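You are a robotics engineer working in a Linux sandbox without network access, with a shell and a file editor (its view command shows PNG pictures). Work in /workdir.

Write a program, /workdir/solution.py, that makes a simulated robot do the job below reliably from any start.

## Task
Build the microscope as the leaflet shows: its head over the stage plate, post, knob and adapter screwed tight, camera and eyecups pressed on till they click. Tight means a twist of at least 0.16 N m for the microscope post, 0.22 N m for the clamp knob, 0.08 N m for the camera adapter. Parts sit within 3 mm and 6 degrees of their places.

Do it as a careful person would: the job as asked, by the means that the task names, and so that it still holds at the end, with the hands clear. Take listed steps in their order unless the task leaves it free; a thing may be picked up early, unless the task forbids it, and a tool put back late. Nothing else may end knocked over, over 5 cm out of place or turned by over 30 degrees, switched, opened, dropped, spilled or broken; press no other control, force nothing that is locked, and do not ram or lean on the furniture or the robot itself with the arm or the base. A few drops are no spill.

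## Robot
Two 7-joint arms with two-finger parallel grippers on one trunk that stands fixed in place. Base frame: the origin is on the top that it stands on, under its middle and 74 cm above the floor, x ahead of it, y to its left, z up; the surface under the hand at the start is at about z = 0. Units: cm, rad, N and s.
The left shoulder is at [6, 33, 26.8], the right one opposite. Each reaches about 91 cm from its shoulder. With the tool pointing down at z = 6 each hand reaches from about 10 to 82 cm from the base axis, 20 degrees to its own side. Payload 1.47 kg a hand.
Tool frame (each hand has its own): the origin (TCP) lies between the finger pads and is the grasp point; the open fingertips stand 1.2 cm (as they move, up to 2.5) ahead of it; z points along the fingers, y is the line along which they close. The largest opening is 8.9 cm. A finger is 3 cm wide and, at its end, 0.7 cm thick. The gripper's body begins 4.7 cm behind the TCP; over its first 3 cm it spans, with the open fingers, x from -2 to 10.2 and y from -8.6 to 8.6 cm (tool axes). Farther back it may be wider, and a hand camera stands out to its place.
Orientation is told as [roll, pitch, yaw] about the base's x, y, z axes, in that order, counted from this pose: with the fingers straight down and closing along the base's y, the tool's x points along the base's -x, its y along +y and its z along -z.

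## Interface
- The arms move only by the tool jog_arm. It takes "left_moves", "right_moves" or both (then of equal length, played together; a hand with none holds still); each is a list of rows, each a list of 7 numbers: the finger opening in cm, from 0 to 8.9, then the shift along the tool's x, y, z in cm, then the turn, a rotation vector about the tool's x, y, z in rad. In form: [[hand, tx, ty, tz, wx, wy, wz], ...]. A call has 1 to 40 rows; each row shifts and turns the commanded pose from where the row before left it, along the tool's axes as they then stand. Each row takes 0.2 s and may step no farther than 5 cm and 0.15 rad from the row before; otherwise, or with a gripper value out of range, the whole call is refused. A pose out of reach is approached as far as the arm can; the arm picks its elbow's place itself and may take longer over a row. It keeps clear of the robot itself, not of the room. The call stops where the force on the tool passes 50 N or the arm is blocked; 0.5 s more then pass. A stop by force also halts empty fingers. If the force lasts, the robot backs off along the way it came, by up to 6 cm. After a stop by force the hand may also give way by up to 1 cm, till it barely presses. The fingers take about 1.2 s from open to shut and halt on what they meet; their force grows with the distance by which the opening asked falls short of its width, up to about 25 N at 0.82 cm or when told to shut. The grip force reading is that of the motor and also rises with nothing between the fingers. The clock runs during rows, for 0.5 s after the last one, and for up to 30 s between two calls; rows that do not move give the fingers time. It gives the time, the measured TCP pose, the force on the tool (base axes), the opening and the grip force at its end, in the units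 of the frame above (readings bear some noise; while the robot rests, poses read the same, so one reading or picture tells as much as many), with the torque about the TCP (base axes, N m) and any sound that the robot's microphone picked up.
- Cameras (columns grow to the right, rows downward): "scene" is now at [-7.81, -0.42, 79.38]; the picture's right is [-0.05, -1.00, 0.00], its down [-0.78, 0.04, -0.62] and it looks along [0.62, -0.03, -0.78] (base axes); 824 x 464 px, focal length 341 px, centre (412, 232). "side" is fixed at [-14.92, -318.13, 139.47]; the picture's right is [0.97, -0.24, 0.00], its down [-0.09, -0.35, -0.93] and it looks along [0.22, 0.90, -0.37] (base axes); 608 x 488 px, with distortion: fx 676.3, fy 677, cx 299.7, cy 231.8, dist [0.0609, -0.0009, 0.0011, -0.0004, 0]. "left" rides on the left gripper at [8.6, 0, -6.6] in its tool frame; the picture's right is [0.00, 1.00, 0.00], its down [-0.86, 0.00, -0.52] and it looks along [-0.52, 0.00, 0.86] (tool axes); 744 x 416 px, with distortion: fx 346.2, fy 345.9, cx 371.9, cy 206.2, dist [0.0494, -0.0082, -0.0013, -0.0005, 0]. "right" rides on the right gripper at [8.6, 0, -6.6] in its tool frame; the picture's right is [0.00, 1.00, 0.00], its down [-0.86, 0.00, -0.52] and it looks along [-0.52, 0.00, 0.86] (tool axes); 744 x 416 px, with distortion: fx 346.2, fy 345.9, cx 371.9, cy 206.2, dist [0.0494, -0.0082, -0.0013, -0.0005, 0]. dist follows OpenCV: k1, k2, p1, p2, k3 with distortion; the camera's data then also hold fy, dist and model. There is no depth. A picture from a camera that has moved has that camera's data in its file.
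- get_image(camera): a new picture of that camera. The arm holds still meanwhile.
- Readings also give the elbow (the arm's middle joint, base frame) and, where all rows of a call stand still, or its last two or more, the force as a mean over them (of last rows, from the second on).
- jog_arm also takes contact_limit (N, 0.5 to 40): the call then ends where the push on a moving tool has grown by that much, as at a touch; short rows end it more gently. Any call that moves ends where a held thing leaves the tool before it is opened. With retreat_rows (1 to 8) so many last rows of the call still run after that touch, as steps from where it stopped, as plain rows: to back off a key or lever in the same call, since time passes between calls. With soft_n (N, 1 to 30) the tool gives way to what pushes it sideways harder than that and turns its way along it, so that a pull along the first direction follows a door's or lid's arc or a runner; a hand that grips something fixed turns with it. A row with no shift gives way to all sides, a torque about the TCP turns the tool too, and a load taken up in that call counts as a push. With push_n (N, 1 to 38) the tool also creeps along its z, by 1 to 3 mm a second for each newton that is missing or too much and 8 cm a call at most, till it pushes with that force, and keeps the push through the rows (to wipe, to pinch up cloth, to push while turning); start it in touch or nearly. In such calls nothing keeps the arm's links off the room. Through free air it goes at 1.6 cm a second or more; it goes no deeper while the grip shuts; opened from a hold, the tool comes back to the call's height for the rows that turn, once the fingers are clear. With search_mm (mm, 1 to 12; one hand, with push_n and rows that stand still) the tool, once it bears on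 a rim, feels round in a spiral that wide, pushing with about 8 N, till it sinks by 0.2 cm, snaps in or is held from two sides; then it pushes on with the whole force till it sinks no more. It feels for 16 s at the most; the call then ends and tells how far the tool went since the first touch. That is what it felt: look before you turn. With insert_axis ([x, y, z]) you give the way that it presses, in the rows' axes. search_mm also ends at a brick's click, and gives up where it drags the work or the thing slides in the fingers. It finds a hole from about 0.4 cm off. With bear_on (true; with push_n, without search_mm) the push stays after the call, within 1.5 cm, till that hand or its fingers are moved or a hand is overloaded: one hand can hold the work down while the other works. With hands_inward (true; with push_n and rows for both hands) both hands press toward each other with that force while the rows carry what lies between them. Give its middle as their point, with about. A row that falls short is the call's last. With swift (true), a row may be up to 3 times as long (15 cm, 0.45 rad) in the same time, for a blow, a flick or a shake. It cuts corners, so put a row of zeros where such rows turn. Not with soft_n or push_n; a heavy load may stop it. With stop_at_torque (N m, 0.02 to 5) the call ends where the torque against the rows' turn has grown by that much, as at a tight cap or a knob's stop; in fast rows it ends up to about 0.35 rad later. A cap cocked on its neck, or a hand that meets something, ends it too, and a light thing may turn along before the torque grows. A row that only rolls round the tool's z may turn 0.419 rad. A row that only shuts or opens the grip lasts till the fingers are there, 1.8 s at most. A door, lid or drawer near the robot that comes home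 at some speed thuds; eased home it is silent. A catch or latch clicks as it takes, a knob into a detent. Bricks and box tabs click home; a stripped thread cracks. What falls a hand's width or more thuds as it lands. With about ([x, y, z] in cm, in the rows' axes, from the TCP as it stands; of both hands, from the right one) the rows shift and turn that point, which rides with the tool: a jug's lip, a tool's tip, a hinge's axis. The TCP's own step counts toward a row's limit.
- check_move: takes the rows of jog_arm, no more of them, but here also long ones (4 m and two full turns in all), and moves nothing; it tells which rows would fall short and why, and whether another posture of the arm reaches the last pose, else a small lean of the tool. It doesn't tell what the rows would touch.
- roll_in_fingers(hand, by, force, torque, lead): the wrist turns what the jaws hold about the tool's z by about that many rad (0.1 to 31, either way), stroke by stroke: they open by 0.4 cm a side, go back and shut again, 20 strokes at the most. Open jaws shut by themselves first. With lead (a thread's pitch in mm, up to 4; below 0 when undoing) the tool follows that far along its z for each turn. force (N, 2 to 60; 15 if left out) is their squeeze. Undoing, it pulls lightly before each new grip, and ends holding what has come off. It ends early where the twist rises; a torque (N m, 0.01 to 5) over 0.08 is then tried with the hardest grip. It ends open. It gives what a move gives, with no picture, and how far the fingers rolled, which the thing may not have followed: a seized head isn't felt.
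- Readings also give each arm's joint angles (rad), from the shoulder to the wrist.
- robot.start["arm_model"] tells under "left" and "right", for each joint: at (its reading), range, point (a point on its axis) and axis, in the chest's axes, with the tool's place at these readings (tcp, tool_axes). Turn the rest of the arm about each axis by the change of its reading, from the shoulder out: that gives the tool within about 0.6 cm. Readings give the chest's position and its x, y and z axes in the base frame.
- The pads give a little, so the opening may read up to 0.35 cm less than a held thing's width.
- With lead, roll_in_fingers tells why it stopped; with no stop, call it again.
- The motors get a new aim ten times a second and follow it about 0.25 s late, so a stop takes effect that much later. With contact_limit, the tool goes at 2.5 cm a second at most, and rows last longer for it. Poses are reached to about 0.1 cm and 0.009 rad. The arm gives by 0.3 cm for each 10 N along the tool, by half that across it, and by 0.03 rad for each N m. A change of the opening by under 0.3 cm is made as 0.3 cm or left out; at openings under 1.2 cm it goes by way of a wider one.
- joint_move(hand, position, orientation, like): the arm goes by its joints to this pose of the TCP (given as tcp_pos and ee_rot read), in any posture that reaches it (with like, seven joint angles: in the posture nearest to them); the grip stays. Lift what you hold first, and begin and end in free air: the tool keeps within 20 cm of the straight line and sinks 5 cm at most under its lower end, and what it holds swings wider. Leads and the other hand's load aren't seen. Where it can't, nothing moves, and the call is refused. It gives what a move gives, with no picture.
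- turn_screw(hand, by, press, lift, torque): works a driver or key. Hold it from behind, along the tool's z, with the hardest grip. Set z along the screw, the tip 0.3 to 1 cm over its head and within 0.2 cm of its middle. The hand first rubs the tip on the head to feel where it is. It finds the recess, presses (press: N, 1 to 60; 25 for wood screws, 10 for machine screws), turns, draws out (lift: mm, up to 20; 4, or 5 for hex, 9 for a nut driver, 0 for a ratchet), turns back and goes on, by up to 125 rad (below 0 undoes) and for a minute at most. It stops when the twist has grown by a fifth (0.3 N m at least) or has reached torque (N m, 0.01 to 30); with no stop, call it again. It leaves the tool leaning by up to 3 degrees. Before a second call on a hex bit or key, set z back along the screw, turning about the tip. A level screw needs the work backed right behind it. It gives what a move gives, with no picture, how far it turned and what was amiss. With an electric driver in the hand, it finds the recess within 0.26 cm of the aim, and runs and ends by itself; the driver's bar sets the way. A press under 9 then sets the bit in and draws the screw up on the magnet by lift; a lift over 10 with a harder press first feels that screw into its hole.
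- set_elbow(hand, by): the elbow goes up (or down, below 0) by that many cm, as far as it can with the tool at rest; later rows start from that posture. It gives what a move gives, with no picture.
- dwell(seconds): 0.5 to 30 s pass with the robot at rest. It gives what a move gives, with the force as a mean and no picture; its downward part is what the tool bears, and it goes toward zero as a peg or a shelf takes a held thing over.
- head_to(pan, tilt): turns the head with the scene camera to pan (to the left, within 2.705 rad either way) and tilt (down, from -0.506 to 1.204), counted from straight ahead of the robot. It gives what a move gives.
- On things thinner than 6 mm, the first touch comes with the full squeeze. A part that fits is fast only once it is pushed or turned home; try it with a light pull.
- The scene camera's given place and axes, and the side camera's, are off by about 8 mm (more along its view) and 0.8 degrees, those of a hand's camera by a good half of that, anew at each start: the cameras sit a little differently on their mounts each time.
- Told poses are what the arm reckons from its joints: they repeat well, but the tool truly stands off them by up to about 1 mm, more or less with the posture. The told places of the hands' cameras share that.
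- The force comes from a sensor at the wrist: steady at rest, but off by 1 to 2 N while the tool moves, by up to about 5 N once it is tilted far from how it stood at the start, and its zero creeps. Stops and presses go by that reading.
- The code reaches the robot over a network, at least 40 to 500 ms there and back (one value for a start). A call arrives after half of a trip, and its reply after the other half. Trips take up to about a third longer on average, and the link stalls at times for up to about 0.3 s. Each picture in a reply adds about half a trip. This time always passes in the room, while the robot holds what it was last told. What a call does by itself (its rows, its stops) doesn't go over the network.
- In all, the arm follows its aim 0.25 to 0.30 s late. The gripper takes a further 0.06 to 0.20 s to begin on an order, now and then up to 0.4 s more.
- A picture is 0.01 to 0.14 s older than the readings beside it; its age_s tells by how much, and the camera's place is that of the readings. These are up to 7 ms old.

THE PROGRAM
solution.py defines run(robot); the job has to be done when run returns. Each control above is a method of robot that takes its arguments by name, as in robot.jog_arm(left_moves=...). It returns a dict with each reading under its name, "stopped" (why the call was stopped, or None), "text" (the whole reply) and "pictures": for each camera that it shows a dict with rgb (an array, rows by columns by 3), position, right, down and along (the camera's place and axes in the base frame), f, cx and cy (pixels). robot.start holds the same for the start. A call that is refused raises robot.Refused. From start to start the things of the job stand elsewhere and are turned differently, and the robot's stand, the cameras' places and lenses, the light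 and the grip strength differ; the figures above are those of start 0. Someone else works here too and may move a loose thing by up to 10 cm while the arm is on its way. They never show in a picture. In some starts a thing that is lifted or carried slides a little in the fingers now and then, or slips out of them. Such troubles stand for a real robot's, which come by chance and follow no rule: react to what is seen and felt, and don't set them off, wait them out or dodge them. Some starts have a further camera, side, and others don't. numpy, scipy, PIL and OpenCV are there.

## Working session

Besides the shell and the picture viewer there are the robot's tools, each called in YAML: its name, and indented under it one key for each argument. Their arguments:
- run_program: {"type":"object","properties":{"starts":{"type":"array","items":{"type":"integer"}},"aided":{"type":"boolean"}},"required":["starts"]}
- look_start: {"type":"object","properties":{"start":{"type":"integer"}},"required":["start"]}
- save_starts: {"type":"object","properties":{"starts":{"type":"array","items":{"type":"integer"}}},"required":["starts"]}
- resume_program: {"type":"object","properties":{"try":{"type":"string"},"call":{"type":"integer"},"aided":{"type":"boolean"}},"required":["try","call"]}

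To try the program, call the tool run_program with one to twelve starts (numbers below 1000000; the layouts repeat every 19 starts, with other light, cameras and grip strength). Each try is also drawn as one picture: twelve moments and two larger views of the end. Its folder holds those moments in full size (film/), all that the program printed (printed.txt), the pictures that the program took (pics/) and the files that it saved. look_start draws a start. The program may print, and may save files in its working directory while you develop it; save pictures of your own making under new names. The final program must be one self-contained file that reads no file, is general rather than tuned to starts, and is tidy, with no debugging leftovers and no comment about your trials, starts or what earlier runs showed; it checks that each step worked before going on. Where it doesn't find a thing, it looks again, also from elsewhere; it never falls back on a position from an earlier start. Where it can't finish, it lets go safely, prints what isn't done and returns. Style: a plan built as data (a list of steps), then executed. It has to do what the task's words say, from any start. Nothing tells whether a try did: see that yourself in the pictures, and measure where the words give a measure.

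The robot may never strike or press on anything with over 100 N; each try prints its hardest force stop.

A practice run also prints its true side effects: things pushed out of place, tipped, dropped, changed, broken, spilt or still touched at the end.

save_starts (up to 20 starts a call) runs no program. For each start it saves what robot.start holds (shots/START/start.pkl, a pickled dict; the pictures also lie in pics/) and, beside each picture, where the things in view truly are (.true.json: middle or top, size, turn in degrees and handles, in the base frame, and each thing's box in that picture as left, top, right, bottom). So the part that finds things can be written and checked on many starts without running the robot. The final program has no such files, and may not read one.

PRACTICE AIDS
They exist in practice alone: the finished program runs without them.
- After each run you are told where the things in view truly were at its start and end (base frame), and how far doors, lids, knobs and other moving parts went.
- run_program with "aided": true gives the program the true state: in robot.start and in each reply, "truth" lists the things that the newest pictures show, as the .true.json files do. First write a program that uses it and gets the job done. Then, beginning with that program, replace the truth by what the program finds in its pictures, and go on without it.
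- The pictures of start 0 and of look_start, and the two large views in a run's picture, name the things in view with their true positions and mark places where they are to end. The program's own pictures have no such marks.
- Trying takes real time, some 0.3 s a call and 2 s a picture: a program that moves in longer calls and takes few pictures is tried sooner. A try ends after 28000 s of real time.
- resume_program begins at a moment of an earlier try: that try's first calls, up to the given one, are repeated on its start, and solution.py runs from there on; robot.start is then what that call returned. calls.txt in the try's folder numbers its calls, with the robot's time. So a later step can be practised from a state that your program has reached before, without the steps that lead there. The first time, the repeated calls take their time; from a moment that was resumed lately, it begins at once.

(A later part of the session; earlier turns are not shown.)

```bash
cd /workdir && cat src/j_job.py
```

```text
# ---------------------------------------------------------------- doing the job

EXTRA_TORQUE = 0.1
OFF_LINE = 0.14
PUSHING_WIDTH = 2.2
TIGHT = 'rose to the torque asked for'


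class Job:
    """Carries the parts and joins them."""

    def __init__(self, robot):
        readings = dict(robot.start)
        self.hands = [Hand(robot, side, readings) for side in ('left', 'right')]
        self.bench = Bench(self.hands)
        self.lookout = Lookout(self.bench)
        self.joining = None  # the hand that has begun to join a part and has not finished

    # ---- carrying

    def come_near(self, hand, thing, T, grip, width, lead):
        """Takes a hand to where its straight way to a part's pose T begins; returns the variant of T that it chose."""
        poses = alike(thing.kind, T)
        [result] = access(self.bench, [hand], poses @ grip, width, lead, [thing])
        joints = result.shut_joints if hand.load else result.open_joints
        cost = result.cost + 0.1 * np.abs(joints - hand.joints).sum(1)
        for index in np.argsort(cost)[:4]:
            if np.isfinite(cost[index]):
                hand.loose_opening = result.opening[index]
                if not hand.load:
                    hand.set_opening(hand.loose_opening)
                if self.bench.travel(hand, joints[index]):
                    return poses[index]
        raise NoWay(f'the {hand.side} hand finds no way with the {thing.kind}')

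    def grasp(self, hand, thing, grip, views):
        """Grips a part that the views show, unless it has been moved meanwhile."""
        thing.T = self.come_near(hand, thing, thing.T, grip.T, grip.width, way_out(thing))
        view = hand.look()
        if thing.doubted and self.lookout.is_gone(thing, view):
            raise Trouble(f'the {thing.kind} is not where it was')
        self.lookout.refit(thing, [view, view, *views[-1:]])
        tool = thing.T @ grip.T
        if not hand.move(backed(tool, 3.5), stride=1.0, contact_limit=6):
            hand.move(tool, stride=0.5, contact_limit=6)
        miss = (inverse(tool) @ hand.T)[:3, 3]
        note('descent', (hand.readings['stopped'] or '')[:20], miss, hand.reading('wrist_force'))
        if np.linalg.norm(miss) < 0.5 and not (thing.doubted and self.lookout.is_gone(thing, hand.look())):
            give = GIVE.get(thing.kind, 0)
            hand.set_opening(grip.width - give if give else 0)
            note('width', hand.width, grip.width, hand.reading('wrist_force'), hand.reading('gripper_force'))
            if hand.width < 0.3 or hand.reading('gripper_force') < 0.9:
                thing.missed.append(thing.T)
            elif -0.6 - give < hand.width - grip.width < 0.6:
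                hand.load, hand.grip, thing.missed = thing, grip.closed.T @ pose(miss * (1, 0, 1)), []
                hand.load_width, hand.least_width = grip.width, hand.width - 0.6 - give
                return
        self.back_off(hand)
        raise Trouble(f'the fingers missed the {thing.kind}')

    def lift(self, hand):
        """Lifts the gripped part clear; tells whether it came."""
        stopped = hand.move(shifted(hand.T, way_out(hand.load)), stride=0.8, contact_limit=12)
        note('lifted', stopped, hand.width, hand.reading('wrist_force'))
        if not stopped:
            hand.load.sunk = hand.load.rolled = 0.0
        return not stopped

    def check_hold(self, hand):
        """Looks at how the part sits between the fingers; returns the view."""
        view = hand.look()
        if not self.lookout.refit_load(hand, view) and hand.load.doubted:
            raise Trouble(f'the {hand.load.kind} is not seen between the fingers')
        return view

    def back_off(self, hand):
        hand.set_opening(hand.loose_opening)
        hand.move(backed(hand.T, APPROACH), stride=1.2)

    def release(self, hand, sunk=0.0):
        thing, hand.load = hand.load, None
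        thing.T, thing.sunk = hand.T @ inverse(hand.grip), sunk
        self.back_off(hand)

    def put_down(self, hand, T):
        thing = hand.load
        T = self.come_near(hand, thing, T, hand.grip, hand.load_width, LIFT * Z)
        self.lookout.refit_load(hand, hand.look())
        if not hand.move(shifted(T, 0.6 * Z) @ hand.grip, stride=1.0, contact_limit=4):
            hand.move(shifted(T, -0.3 * Z) @ hand.grip, stride=0.1, contact_limit=2.5)
        hand.press(-Z, 1.5)
        note('put down', (hand.T @ inverse(hand.grip) - T)[:3, 3], hand.reading('wrist_force'))
        self.release(hand)
        thing.T = T
        thing.stops.append(T)

    def set_aside(self, hand):
        """Puts the held part down at the handiest free place."""
        thing, taking = hand.load, np.array([[0 if other is hand else np.inf for other in self.hands]])
        thing.T = hand.T @ inverse(hand.grip)
        for leg in legs_aside(self.bench, thing, [Grip(hand.grip, hand.load_width, 0)], taking):
            with suppress(NoWay):
                return self.put_down(hand, leg.T)
        raise NoWay(f'there is no place for the {thing.kind}')

    # ---- joining

    def lower(self, hand, step, goal):
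        """Lets the held part down along the axis of its seat until it bears; tells whether it has gone in."""
        def height():
            return (inverse(goal) @ hand.T @ inverse(hand.grip))[2, 3] - step.catch

        def astray():
            return np.linalg.norm((inverse(goal) @ hand.T @ inverse(hand.grip))[:2, 3])

        axis, near = goal[:3, 2], np.clip((step.depth - step.catch) / 2, 0.25, 0.45)
        hand.move(shifted(goal, axis * (step.depth + 0.4)) @ hand.grip, stride=0.5, contact_limit=4)
        rep('above', hand, goal)
        for _ in range(2):
            deep = shifted(hand.T, -axis * (height() + step.catch))
            hand.move(deep, stride=0.2 if step.depth < 5 else 0.5, contact_limit=4, soft_n=1.5)
            for _ in range(4):
                before = height()
                hand.press(-axis, 3)
                rep('press', hand, goal)
                if not near <= height() < before - 0.05:
                    break
            if step.depth < 0.5:  # too shallow to feel whether the part bears on the rim
                hand.rub(3, 0.25)
                rep('rub', hand, goal)
                return height() < 0.6
            if height() < near:
                return height() > -1.0
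            before = height()
            sank = 'sank' in (hand.press(-axis, 8, search_mm=4) or '') or height() < before - 0.5
            rep('search', hand, goal)
            down = height() < near + 0.4 * sank
            hand.ease(-axis)
            rep('eased', hand, goal)
            if astray() > 0.4 and not hand.heard_click:  # it may have slid down the outside, tipping in the fingers
                self.lookout.refit_load(hand, hand.look())
                rep('looked', hand, goal)
                if astray() > 0.8:
                    break
            if down or hand.heard_click:
                return True
            if not sank:
                break
        return False

    def roll(self, hand, step, thing, by):
        """Turns a part on its thread; tells whether it has come tight."""
        torque = (step.torque + EXTRA_TORQUE) * (1 if by > 0 else 2)
        reply = hand.call('roll_in_fingers', hand=hand.side, by=by, force=25, torque=torque,
                          lead=math.copysign(10 * step.pitch, by))
        thing.rolled += reply.get('fingers rolled', 0)
        note('roll', by, thing.rolled, reply['stopped'], hand.sounds)
        return TIGHT in (reply['stopped'] or '')

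    def screw(self, hand, step, thing):
        """Turns a part until it is tight, and tells whether it is; one that binds too early is undone again."""
        due = 2 * PI * step.catch / step.pitch
        tight = any(self.roll(hand, step, thing, 31) for _ in range(3 + int(due / 15)))
        if tight and thing.rolled < 0.75 * due:
            self.roll(hand, step, thing, -min(31, abs(thing.rolled) + 2))
            return False
        return tight

    def click(self, hand, axis):
        """Presses harder and harder until a click is heard or the fingers slide; tells whether it has clicked."""
        start = hand.T
        for force in (10, 14, 17, 20, 24, 30):
            if hand.heard_click or (start - hand.T)[:3, 3] @ axis > 1.0:
                break
            hand.press(-axis, force, 5)
            note('push', force, hand.reading('wrist_force'), hand.sounds)
        hand.ease(-axis)
        note('eased', hand.reading('wrist_force'), (start - hand.T)[:3, 3])
        return hand.heard_click

    def push_on_top(self, hand, thing):
        """Presses a part that stands in its seat with the fingertips on its top; tells whether it has clicked."""
        axis, top = thing.T[:3, 2], apply(thing.T, hull_points(thing.kind)[:, 2].max() * Z)
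        hand.set_opening(PUSHING_WIDTH)
        tip = (-1.5 * np.clip(5 * axis @ hand.T[:3, 0], -1, 1), 0, fingertip(PUSHING_WIDTH))
        touching = shifted(hand.T, top - apply(hand.T, tip))
        clicked = False
        if not hand.move(shifted(touching, 1.2 * axis), stride=1.0, contact_limit=4):
            hand.move(shifted(touching, -0.5 * axis), stride=0.2, contact_limit=4)
            clicked = self.click(hand, axis)
        hand.move(shifted(touching, 2 * axis), backed(shifted(touching, 2 * axis), 4), stride=1.2)
        return clicked

    def fasten(self, hand, step, stuck):
        """Makes the part in the seat fast as the step asks, and lets go of it; it is `stuck` if it has borne a pull."""
        thing, seat = hand.load, self.bench.seat_of(step)
        if step.join == 'screw':
            fast = self.screw(hand, step, thing)
        else:
            fast = step.join == 'set' or stuck or self.click(hand, seat[:3, 2])
        self.release(hand, step.depth)
        if not fast and step.join == 'click':
            thing.T = seat @ pose(step.catch * Z)
            fast = self.push_on_top(hand, thing)
        if not fast:
            raise Trouble(f'the {step.name} has not come fast')
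        self.joining = None

    def insert(self, hand, step, T):
        """Brings the held part over the pose T in its seat and lets it down into it."""
        bench, thing, lead = self.bench, hand.load, T[:3, 2] * (step.depth + 1.5)
        T = self.come_near(hand, thing, T, hand.grip, hand.load_width, T[:3, 2] * step.lead)
        variant = inverse(bench.seat_of(step)) @ T
        self.check_hold(hand)
        hand.move(shifted(T, lead) @ hand.grip, stride=0.8, contact_limit=4)
        checkpoint(self, step.name + ' hover')
        for _ in range(2):
            view = self.check_hold(hand)
            askew = angle_between(hand.grip[:3, 2], -Z) > 0.08 or np.linalg.norm(hand.grip[:2, 3]) > 0.22
            if askew and step.join == 'screw':
                raise Trouble(f'the {step.name} is held askew')
            goal = self.lookout.sight_seat(step, view, Thing(thing.kind, view.tool @ inverse(hand.grip))) @ variant
            hand.sounds, self.joining = '', hand
            if self.lower(hand, step, goal):
                return
            rise = (shifted(goal, lead) @ hand.grip - hand.T)[:3, 3] @ goal[:3, 2]
            if hand.move(shifted(hand.T, rise * goal[:3, 2]), stride=0.5, contact_limit=12):
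                return
        raise Trouble(f'the {step.name} does not go in')

    # ---- a whole step

    def free(self, hand):
        """Frees a hand after a trouble: it sets its part aside, or looks for it if it has lost it."""
        thing = hand.load
        if thing is None:
            return
        hand.load, hand.opening = None, 0.0
        hand.jog(hand.still(8))
        if hand.width > 0.3:
            hand.load, hand.least_width = thing, 0.3
            self.set_aside(hand)
        else:
            thing.T, thing.sunk, thing.dropped = hand.T @ inverse(hand.grip), 0.0, True
            hand.move(shifted(hand.T, 4 * Z), stride=1.0, contact_limit=8)
            hand.set_opening(WIDE_OPEN)
            self.lookout.find_again(thing, hand)

    def recover(self, step):
        """Frees both hands and, if a joint has failed, looks at how far the microscope has given way."""
        bench = self.bench
        for hand in self.hands:
            self.free(hand)
        hand, self.joining = self.joining, None
        if hand:
            was = bench.seat_of(step)
            bench.give_way_to(hand)
            self.lookout.review(hand, bench.built[step.host])
            for thing in bench.loose(step.kind):
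                if thing.sunk:
                    thing.T = bench.seat_of(step) @ inverse(was) @ thing.T

    def carry(self, step, leg, views):
        """Takes a part along one leg of its way."""
        hand, thing = leg.hand, leg.thing
        self.bench.give_way_to(hand)
        self.grasp(hand, thing, leg.grip, views)
        hand.sounds = ''
        stuck = not self.lift(hand)
        if stuck and not (leg.in_seat and thing.sunk):
            self.release(hand, thing.sunk)
            raise Trouble(f'the {thing.kind} does not come free')
        if not stuck:
            self.check_hold(hand)
            if not leg.in_seat:
                return self.put_down(hand, leg.T)
            self.insert(hand, step, leg.T)
        self.fasten(hand, step, stuck)

    def bring(self, step):
        """Brings a part into its seat, leg by leg, and makes it fast there; returns the last leg."""
        bench, examined, troubles = self.bench, {}, []
        things = bench.loose(step.kind)
        for _ in range(30):
            try:
                self.recover(step)
                things = [thing for thing in things if thing.sunk] or things
                goal = bench.seat_of(step)
                leg = next_leg(bench, things, goal, goal[:3, 2] * step.lead, step.join == 'screw')
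                note('leg', leg.thing.kind, leg.cost, *((leg.hand.side, (GRIPS[leg.thing.kind] + [leg.grip]).index(leg.grip), leg.grip.cost, leg.T[:3, 3], leg.in_seat) if leg.hand else ()))
                if leg.cost == np.inf:
                    unsure = [thing for thing in things if all(thing is not seen for _, seen in examined)]
                    if not unsure:
                        raise Lost('the fingers find no way to it')
                    leg = Leg(np.inf, unsure[0], min(self.hands, key=lambda h: -h.outward * unsure[0].T[1, 3]))
                if (leg.hand, leg.thing) not in examined:
                    examined[leg.hand, leg.thing] = self.lookout.examine(leg.hand, leg.thing)
                    continue
                views, examined = examined[leg.hand, leg.thing], {}
                leg.thing.failed.append((leg.hand, leg.grip))
                self.carry(step, leg, views)
                leg.thing.failed.pop()
                if leg.T is goal:
                    return leg
                things = [leg.thing] if leg.thing in things and leg.cost > 0 else things
            except Trouble as trouble:
                note('TROUBLE', trouble, self.hands[0].readings['stopped'], [hand.sounds for hand in self.hands])
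                print(f'Setback with the {step.name}: {trouble}.')
                examined, troubles = {}, [*troubles, trouble]
                if sum(isinstance(earlier, Lost) for earlier in troubles) == 3:
                    break
        raise troubles[-1] if troubles else Trouble('it needs too many new grips')

    def confirm(self, step, hand, thing):
        """Looks at a part that has been let go in its seat; if it sits right, it joins the microscope."""
        bench = self.bench
        strength, shift, turn = self.lookout.seat_error(step, thing, self.lookout.review(hand, thing))
        if strength < SEEN:
            return False
        thing.T = bench.seat_of(step)
        if step.join == 'set':
            thing.T = thing.T @ pose(shift, spin(turn))
            if np.linalg.norm(shift) > 0.28 or abs(turn[2]) > 0.07 or np.linalg.norm(turn) > 0.09:
                return False
        thing.built, bench.built[step.name] = True, thing
        return True

    def install(self, step):
        for _ in range(4):
            leg = self.bring(step)
            if self.confirm(step, leg.hand, leg.thing):
                return
            note('TROUBLE not seated')
            print(f'Setback with the {step.name}: it does not sit right.')
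        raise Trouble('it does not sit right')

    # ---- setting built parts straight

    @contextmanager
    def holding(self, things, axial=False):
        """Has the handiest hand hold one of some built parts, and let go of it afterwards."""
        for attempts_left in reversed(range(5)):
            leg = leg_to_hold(self.bench, things, axial)
            if leg.cost == np.inf:
                raise NoWay(f'the fingers find no way to the {leg.thing.kind}')
            hand, thing, place = leg.hand, leg.thing, leg.thing.T
            note('hold', thing.kind, leg.cost, hand.side, GRIPS[thing.kind].index(leg.grip))
            try:
                self.bench.give_way_to(hand)
                self.grasp(hand, thing, leg.grip, [])
                break
            except Trouble as trouble:
                note('TROUBLE', trouble)
                print(f'Setback with the {thing.kind}: {trouble}.')
                thing.failed.append((hand, leg.grip))
                if not attempts_left:
                    raise
            finally:
                thing.T, hand.load = place, None
        try:
            yield hand
        finally:
            self.back_off(hand)

    @contextmanager
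    def slackened(self, step):
        """Undoes the screw of a step a little, if there is one, and tightens it again afterwards."""
        screws = [self.bench.built[step.name]] if step else []
        for thing in screws:
            with self.holding(screws, axial=True) as hand:
                self.roll(hand, step, thing, -1.0)
        try:
            yield
        finally:
            for thing in screws:
                with self.holding(screws, axial=True) as hand:
                    if not self.screw(hand, step, thing):
                        raise Trouble(f'the {step.name} has not come fast again')

    def straighten(self, step):
        bench, part = self.bench, self.bench.built[step.part]
        for attempts_left in reversed(range(4)):
            offset = apply(inverse(bench.built['base'].T) @ part.T, step.mark)[1]
            note('offset', step.name, offset)
            if abs(offset) < OFF_LINE * (1 if attempts_left else 2):
                return
            if attempts_left:
                swing_by = part.T @ turned(-Z * offset / step.mark[0]) @ inverse(part.T)
                with self.slackened(step.clamp), self.holding([bench.built[name] for name in step.handles]) as hand:
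                    hand.move(swing_by @ hand.T, stride=0.1, contact_limit=8)
                    note('swung', hand.readings['stopped'], hand.reading('wrist_force'))
                    for thing in bench.riders(step.part):
                        thing.T = swing_by @ thing.T
                bench.give_way_to(hand)
                self.lookout.review(hand, part)
        raise Trouble(f'the {step.part} does not come straight')

    # ---- the plan's steps and its end

    def attempt(self, step):
        """Carries out a step of the plan; tells whether it has been done."""
        try:
            (self.install if isinstance(step, Step) else self.straighten)(step)
        except Trouble as trouble:
            print(f'Given up on the {step.name}: {trouble}.')
            return False
        return True

    def let_go(self, hand):
        """Sets a held part aside or, failing that, lowers it onto whatever is under it."""
        with suppress(Trouble):
            self.set_aside(hand)
        if hand.load:
            hand.load = None
            hand.move(shifted(hand.T, -hand.T[2, 3] * Z), stride=0.5, contact_limit=3)
            self.back_off(hand)

    def finish(self):
        """Lets go of what is still held, and takes both hands clear."""
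        for hand in sorted(self.hands, key=lambda hand: hand.load is None):
            try:
                if hand.load:
                    self.let_go(hand)
                if self.bench.things:
                    self.bench.park(hand)
            except Trouble as trouble:
                print(f'The {hand.side} hand is not clear: {trouble}.')


def run(robot):
    job, undone = Job(robot), list(PLAN)
    try:
        job.lookout.survey(robot.start['pictures']['scene'])
        for step in PLAN:
            checkpoint(job, step.name)
            if job.attempt(step):
                undone.remove(step)
            elif isinstance(step, Step):
                break
    except Trouble as trouble:
        print(f'Stopped: {trouble}.')
    finally:
        job.finish()
        print(f'Not done: {", ".join(step.name for step in undone)}.' if undone else 'The microscope is built.')
```

```bash
cd /workdir && cat src/b_parts.py src/e_bench.py
```

```text
# ---------------------------------------------------------------- the kit

MAT_TOP, MAT_HALF = 0.7, np.array([14.5, 32.0])
GRAZE = 0.12  # the mat counts as this much thinner, so that fingertips may come down on it
BASE_TOP, STUD_X, STAGE_X, SOCKET_Y = 1.6, -7.8, 0.6, 6.4
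BRIDGE = pose((3.37, 0, 7.36), spin(Y * PI / 4))
TUBE_Y, TUBE_END = 3.1, 4.87
HOLDERS = ((10.6, -21.5), (10.6, -26.8))
EASEL_FACE = pose((9.2, 0, 0), spin(-Y * 0.47))


def socket(x, y, z):
    return [block('black', (x - a, x + a), (y - b, y + b), (z, z + 1.4)) for a, b in ((0.75, 1.02), (1.02, 0.75))]


# Each model stands on its own z = 0, the way up that it has in the finished microscope.
MODELS = {
    'mat': [block('green', (-14.5, 14.5), (-32, 32), (0, MAT_TOP - GRAZE), 1.0)],
    'fixtures': [*(s for x, y in HOLDERS for s in socket(x, y, MAT_TOP)),
                 *(block('black', (x - 0.45, x + 0.45), (11.3, 15.0), (MAT_TOP, 1.15)) for x in (-6.0, 6.1)),
                 *(block('black', (x - 0.45, x + 0.45), (y, y + 0.5), (MAT_TOP, 1.9))
                   for x in (-6.0, 6.1) for y in (11.3, 14.5))],
    'leaflet': [block('white', (-0.2, 0), (-21, 21), (0, 29.7), T=EASEL_FACE)],
    'base': [block('white', (-11, 11), (-8.5, 8.5), (0, BASE_TOP), 2.25),
             rod('metal', (STUD_X, 0, BASE_TOP), (STUD_X, 0, BASE_TOP + 1.15), 0.45),
             rod('white', (STAGE_X, 0, BASE_TOP), (STAGE_X, 0, BASE_TOP + 0.3), 3.45, 3.05),
             *socket(STAGE_X, SOCKET_Y, BASE_TOP), *socket(STAGE_X, -SOCKET_Y, BASE_TOP)],
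    'stage plate': [rod('black', 0, 0.8, 2.9)],
    'lamp': [block('black', (-0.585, 0.585), (-0.585, 0.585), (0, 3.4)),
             *bend('metal', (0, 3.4, 0.31), (0, 5.9, 0.31), (0.24, 6.6, 0.31), (0.62, 7.15, 0.31), (1.28, 7.09, 0.31)),
             *bend('blue', (1.18, 7.2, 0.51), (1.49, 6.81, 0.88), (2.42, 5.67, 0.88))],
    'post': [rod('metal', 0, 16.65, 1.245), rod('metal', 16.65, 18.05, 0.35), rod('black', -0.01, 0, 0.5)],
    'sleeve': [rod('black', 0, 11.0, 1.67, 1.33)],
    'focus arm': [rod('white', 0, 6.0, 1.97, 1.34), block('white', (1.6, 4.88), (-1.9, 1.9), (0, 6.0)),
                  *(rod('black', (3.25, s * 2.2, 3.3), (3.25, s * 3.63, 3.3), 1.6) for s in (-1, 1)),
                  rod('white', (8.42, 0, 0), (8.42, 0, 1.8), 3.39, 2.68)],
    'knob': [rod('red', 0, 1.82, 1.78)],
    'head': [rod('black', 0, 4.0, 2.51), block('white', (-3.4, 3.4), (-2.9, 2.9), (4.0, 8.8), 0.5),
             rod('metal', 8.8, 9.6, 1.08), rod('black', 9.6, 9.61, 0.78),
             block('white', (-1.8, 1.8), (-4.8, 4.8), (-1.5, 1.5), 0.8, T=BRIDGE),
             *(rod('black', *apply(BRIDGE, [(0, y, 1.5), (0, y, TUBE_END)]), 1.52, 1.18) for y in (-TUBE_Y, TUBE_Y))],
    'adapter': [rod('metal', 0, 2.9, 1.7), rod('metal', 2.9, 3.78, 0.92), rod('black', 3.78, 3.79, 0.69)],
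    'camera': [rod('blue', 0, 3.68, 1.97), rod('black', 3.68, 3.8, 1.49)],
    'eyepiece': [rod('metal', 0, 1.8, 1.1), rod('black', 1.8, 3.35, 1.54), rod('white', 3.35, 3.7, 1.54),
                 rod('black', 3.7, 4.37, 1.54), rod('black', 4.37, 4.99, 1.24), rod('blue', 4.99, 5.0, 1.0)],
    'eyecup': [rod('slate', 0, 1.48, 1.72, 1.33)],
}
ROUND = {'stage plate', 'post', 'sleeve', 'knob', 'adapter', 'camera', 'eyepiece', 'eyecup'}
ENDS_ALIKE = {'stage plate', 'sleeve', 'eyecup'}


@cache
def hull_points(kind):
    """The corners of a model's solids."""
    return np.vstack([apply(s.T, rim) for s in MODELS[kind] for rim in s.rims()])


@dataclass(eq=False)
class Thing:
    """A thing on the bench with its pose, as last seen.

    `sunk` is how far it must be drawn along its axis to be free, `rolled` how far it has been screwed on;
    `failed` lists the hands and grips that failed on it, `missed` the poses at which the fingers closed on nothing,
    `stops` those at which it has been put down, and `dropped` tells whether it has ever left the fingers.
    """
    kind: str
    T: np.ndarray
    built: bool = False
    sunk: float = 0.0
    rolled: float = 0.0
    failed: list = field(default_factory=list)
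    missed: list = field(default_factory=list)
    stops: list = field(default_factory=list)
    dropped: bool = False

    @property
    def upset(self):
        """Whether it may lie in any way, and no longer as it was laid out."""
        return self.dropped or len(self.failed) > 1

    @property
    def doubted(self):
        """Whether a picture that fails to show it is reason to break off; after some failures, touch decides."""
        return not self.built and len(self.failed) < 3

    @property
    def mirages(self):
        """Where it seemed to lie after a fall, though the fingers closed on nothing there more than once."""
        return [Thing(self.kind, T) for T in self.missed
                if self.dropped and sum(gap(T, other)[0] < 2.5 for other in self.missed) > 1]

    def solids(self):
        return [s.moved(self.T) for s in MODELS[self.kind]]

    def middle(self):
        points = hull_points(self.kind)
        return apply(self.T, (points.min(0) + points.max(0)) / 2)


# ---------------------------------------------------------------- the bench and ways across it

WALL_FROM_MAT = 58.0
TRAVEL_ROOM, LEAST_ROOM = 2.0, 1.05
AMPLE_ROOM = (TRAVEL_ROOM, TRAVEL_ROOM, 4.5, 4.5)  # for the other arm, the links, the gripper and the load
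SWIVEL = np.array([0.6, 0, -0.6, 0, 0, 0, 0])
DETOURS = tuple(product((2, 12), (-14, 14), (3, 14)))


class Bench:
    """What is known to stand on the bench and around it, and where the hands can go."""

    def __init__(self, hands):
        self.hands, self.things, self.room, self.unseen = hands, [], [], []
        self.built = {}

    def set_room(self, mat):
        """The bench top, the head camera's mast, and the wall with its switch box to the left of the mat."""
        self.room = [block('white', (-30, 120), (-120, 120), (-20, 0)), block('black', (-25, 1), (-5, 5), (0, 90)),
                     block('white', (-110, 100), (WALL_FROM_MAT, 90), (0, 120), T=mat),
                     block('white', (-27, 25), (WALL_FROM_MAT - 5, 90), (36, 70), T=mat)]

    def all(self, kind):
        return [thing for thing in self.things if thing.kind == kind]

    def one(self, kind):
        return self.all(kind)[0]

    def loose(self, kind=None):
        parts = [thing for thing in self.things if thing.kind in GRIPS and not thing.built]
        return [part for part in parts if kind in (None, part.kind)]

    def seat_of(self, step):
        return self.built[step.host].T @ step.seat

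    def riders(self, name):
        """A built part and all that sits on it."""
        return [self.built[name], *(thing for step in PLAN if isinstance(step, Step) and step.host == name
                                    and step.name in self.built for thing in self.riders(step.name))]

    def other(self, hand):
        return self.hands[self.hands[0] is hand]

    def solids(self, but=()):
        loads = [hand.load for hand in self.hands]
        return [s for thing in self.things if thing not in but and thing not in loads for s in thing.solids()]

    def ground(self, xy):
        """The height of what a small thing would rest on at xy: the bench, the mat or the base."""
        points, height = np.concatenate([xy, np.zeros_like(xy[..., :1])], -1), 0.0
        for kind, half, top in (('mat', MAT_HALF, MAT_TOP), ('base', (11, 8.5), MAT_TOP + BASE_TOP)):
            for thing in self.all(kind):
                height = np.where((np.abs(apply(inverse(thing.T), points)[..., :2]) < half).all(-1), top, height)
        return height

    def gripper_room(self, tools, opening, but=(), enough=3.0):
        balls = gripper_balls(opening)
        return clearance([*self.solids(but), *self.room, *self.unseen], carried(balls, tools), balls[:, 3], enough)

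    def load_room(self, kind, poses, but=()):
        balls = model_balls(kind)
        return clearance([*self.solids(but), *self.room, *self.unseen], carried(balls, poses), balls[:, 3], 5.0)

    def arm_room(self, hand, joints, extra=()):
        """How clear the links are of the room, of their own pedestal and of things, beyond a margin."""
        arm = hand.arm
        moving, bulk = arm.links > 0, arm.bulk(joints)
        solids = [*self.solids(), *self.room, *self.unseen, *extra]
        room = clearance(solids, bulk[:, moving], arm.balls[moving, 3], 6.0)
        pedestal = rod('white', arm.points[1] * (1, 1, 0), arm.points[1] + 4 * Z, 9.0)
        balls = gripper_balls(WIDE_OPEN)
        own = clearance([pedestal, *extra], carried(balls, arm.tools(joints)), balls[:, 3], 6.0)
        return np.minimum(room, own) - ARM_ROOM

    def mutual_room(self, hand, joints):
        """How clear this arm is of the other one, beyond a margin."""
        other, balls = self.other(hand), gripper_balls(WIDE_OPEN)
        balls = np.vstack([balls[balls[:, 3] >= 1], [(0, y, 0, 2.5) for y in (-4, 0, 4)]])
        mine, theirs = (np.concatenate([h.arm.bulk(q), carried(balls, h.arm.tools(q))], 1)
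                        for h, q in ((hand, joints), (other, other.joints)))
        radii = np.r_[hand.arm.balls[:, 3], balls[:, 3]]
        gaps = np.linalg.norm(mine[:, :, None] - theirs[0], axis=-1) - radii[:, None] - radii
        return gaps.min((1, 2)) - 3.0

    def travel_room(self, hand, joints):
        """For each posture: how clear the arm is of the other one, and how clear its links, gripper and load are."""
        tools = hand.arm.tools(joints)
        gripper = self.gripper_room(tools, hand.width, enough=5.0)
        load = self.load_room(hand.load.kind, tools @ inverse(hand.grip)) if hand.load else gripper
        return np.c_[self.mutual_room(hand, joints), self.arm_room(hand, joints) + 1, gripper, load]

    def route(self, hand, goal, room, gain, detours=()):
        """Postures through which the joints can go straight to the posture `goal` with so much room.

        Where an end is tight, that room must grow by `gain` for each cm away from it.
        """
        start, arm = hand.joints, hand.arm
        ends = np.array([start, goal])
        tools = arm.tools(ends)
        lifts = [(0, 0, 8), (0, 0, 16), (-6, 0, 14), (-10, 0, 24), (0, 0, 26), *detours]
        raised, reached = arm.solve(np.array([shifted(T, lift) for T in tools for lift in lifts]),
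                                    np.repeat(ends, len(lifts), 0))
        high = [[share * start[0] + (1 - share) * goal[0], -0.1, 0, 1.7, 0, 1.5, roll]
                for share in (0, 0.5, 1) for roll in (start[6], goal[6])]
        nodes = np.vstack([ends, raised[reached], high])
        end_room = np.minimum(self.travel_room(hand, ends) - 0.3, room)
        cost = np.linalg.norm((nodes[:, None] - nodes) * (1.5, 1.5, 1, 1.2, 0.6, 0.6, 0.3), axis=-1) + 0.3
        passed = set()

        def passable(i, j):
            count = 3 + int(np.abs((nodes[j] - nodes[i]) * (2, 2, 1, 1.5, 1, 1, 0.5)).sum() / 0.06)
            postures = np.linspace(nodes[i], nodes[j], count)
            away = np.linalg.norm(arm.tools(postures)[:, None, :3, 3] - tools[:, :3, 3], axis=-1)
            wanted = np.minimum((end_room + gain * np.maximum(away[..., None] - 1, 0)).min(1), room)
            return (self.travel_room(hand, postures) >= wanted).all()

        while True:
            lengths, previous = shortest_path(np.where(np.isfinite(cost), cost, 0), indices=0, return_predecessors=True)
            if not np.isfinite(lengths[1]):
                return None
            path = [1]
            while path[0]:
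                path.insert(0, previous[path[0]])
            for i, j in zip(path, path[1:]):
                if (i, j) not in passed and not passable(i, j):
                    cost[i, j] = cost[j, i] = np.inf
                    break
                passed.add((i, j))
            else:
                return nodes[path]

    def travel(self, hand, goal):
        """Takes a hand to the posture `goal`; False, with no move, where there is no way."""
        if self.mutual_room(hand, goal)[0] < 0:
            return False
        wishes = ((AMPLE_ROOM, 0.25), (TRAVEL_ROOM, 0.25), (TRAVEL_ROOM, 0.03), (LEAST_ROOM, 0.03),
                  (LEAST_ROOM, 0.03, DETOURS))
        routes = (self.route(hand, goal, *wish) for wish in wishes)
        route = next((route for route in routes if route is not None), None)
        if route is None:
            return False
        for a, b in zip(route, route[1:]):
            hops = math.ceil(np.abs((b - a) * (1, 1, 1, 1, 0.8, 0.8, 0.4)).max() / 0.65 - 0.02)
            for posture in np.linspace(a, b, hops + 1)[1:]:
                hand.swing_to(posture)
        return True

    def postures(self, hand, tools, seeds=None):
        """Joint angles for each tool pose and how awkward they are; inf where the arm can't take the pose.

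        Without seeds, the elbow leans inward where that gives a cramped arm more room.
        """
        q, reached = hand.arm.solve(tools, seeds)
        room = self.arm_room(hand, q, self.other(hand).berth)
        cost = (ramp(room, 3, 0) + 2 * ramp(q[:, 3], 1.1, 0.55) + 2 * ramp(q[:, 3], 2.85, 3.05)
                + 3 * ramp(np.abs(q[:, 5]), 0.6, 0.15) + 2 * ramp(np.abs(q[:, [4, 6]]), 2.3, 3.0).sum(1)
                + 0.3 * np.abs(q[:, 4]) + 0.1 * np.abs(q[:, 6]))
        cost = np.where(reached & (room > 0), cost, np.inf)
        cramped = np.flatnonzero(reached & (room < 1.0) & (q[:, 0] < 0.5))
        if seeds is None and len(cramped):
            leaning, other_cost = self.postures(hand, tools[cramped], q[cramped] + SWIVEL)
            better = other_cost < cost[cramped]
            q[cramped[better]], cost[cramped[better]] = leaning[better], other_cost[better]
        return q, cost

    def go_to_any(self, hand, tools, costs=0.0):
        """Takes a hand to the handiest of several tool poses; returns its index, or None if none can be reached."""
        tools = np.asarray(tools)
        joints, cost = self.postures(hand, tools)
        room = self.travel_room(hand, joints).min(1)
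        cost = cost + costs + 0.25 * np.abs(joints - hand.joints).sum(1) + 8 * ramp(room, TRAVEL_ROOM, LEAST_ROOM)
        cost[room < LEAST_ROOM] = np.inf
        for index in np.argsort(cost)[:6]:
            if np.isfinite(cost[index]) and self.travel(hand, joints[index]):
                return index
        return None

    def park(self, hand):
        """Takes a hand up and as far out to its own side as there is room."""
        side = min(42.0, self.one('mat').T[1, 3] + 38) if hand.outward > 0 else 50.0
        places = np.array([(33, side, 42), (38, side - 4, 46), (30, side - 9, 48), (30, 29, 48), (30, 24, 48)])
        tools = [pose(place * (1, hand.outward, 1), spin(Z * yaw) @ TOOL_DOWN)
                 for place in places for yaw in np.arange(8) * PI / 4]
        if self.go_to_any(hand, tools, np.repeat([0, 2, 4, 6, 8], 8)) is None:
            raise NoWay(f'the {hand.side} hand finds no way aside')
        hand.berth = hand.arm.berth(hand.joints)

    def give_way_to(self, hand):
        """Parks the other hand; if this one hinders that, it is parked first."""
        try:
            self.park(self.other(hand))
        except NoWay:
            self.park(hand)
            self.park(self.other(hand))


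def vantage(target, distance, heading, dip):
    """The tool pose from which the hand's camera looks at a target along a heading, dipped below the level."""
    along = spin(Z * heading) @ spin(Y * dip) @ X
    right = spin(Z * heading) @ Y
    return pose(target - distance * along, np.c_[right, np.cross(along, right), along]) @ inverse(CAMERA_MOUNT)
```

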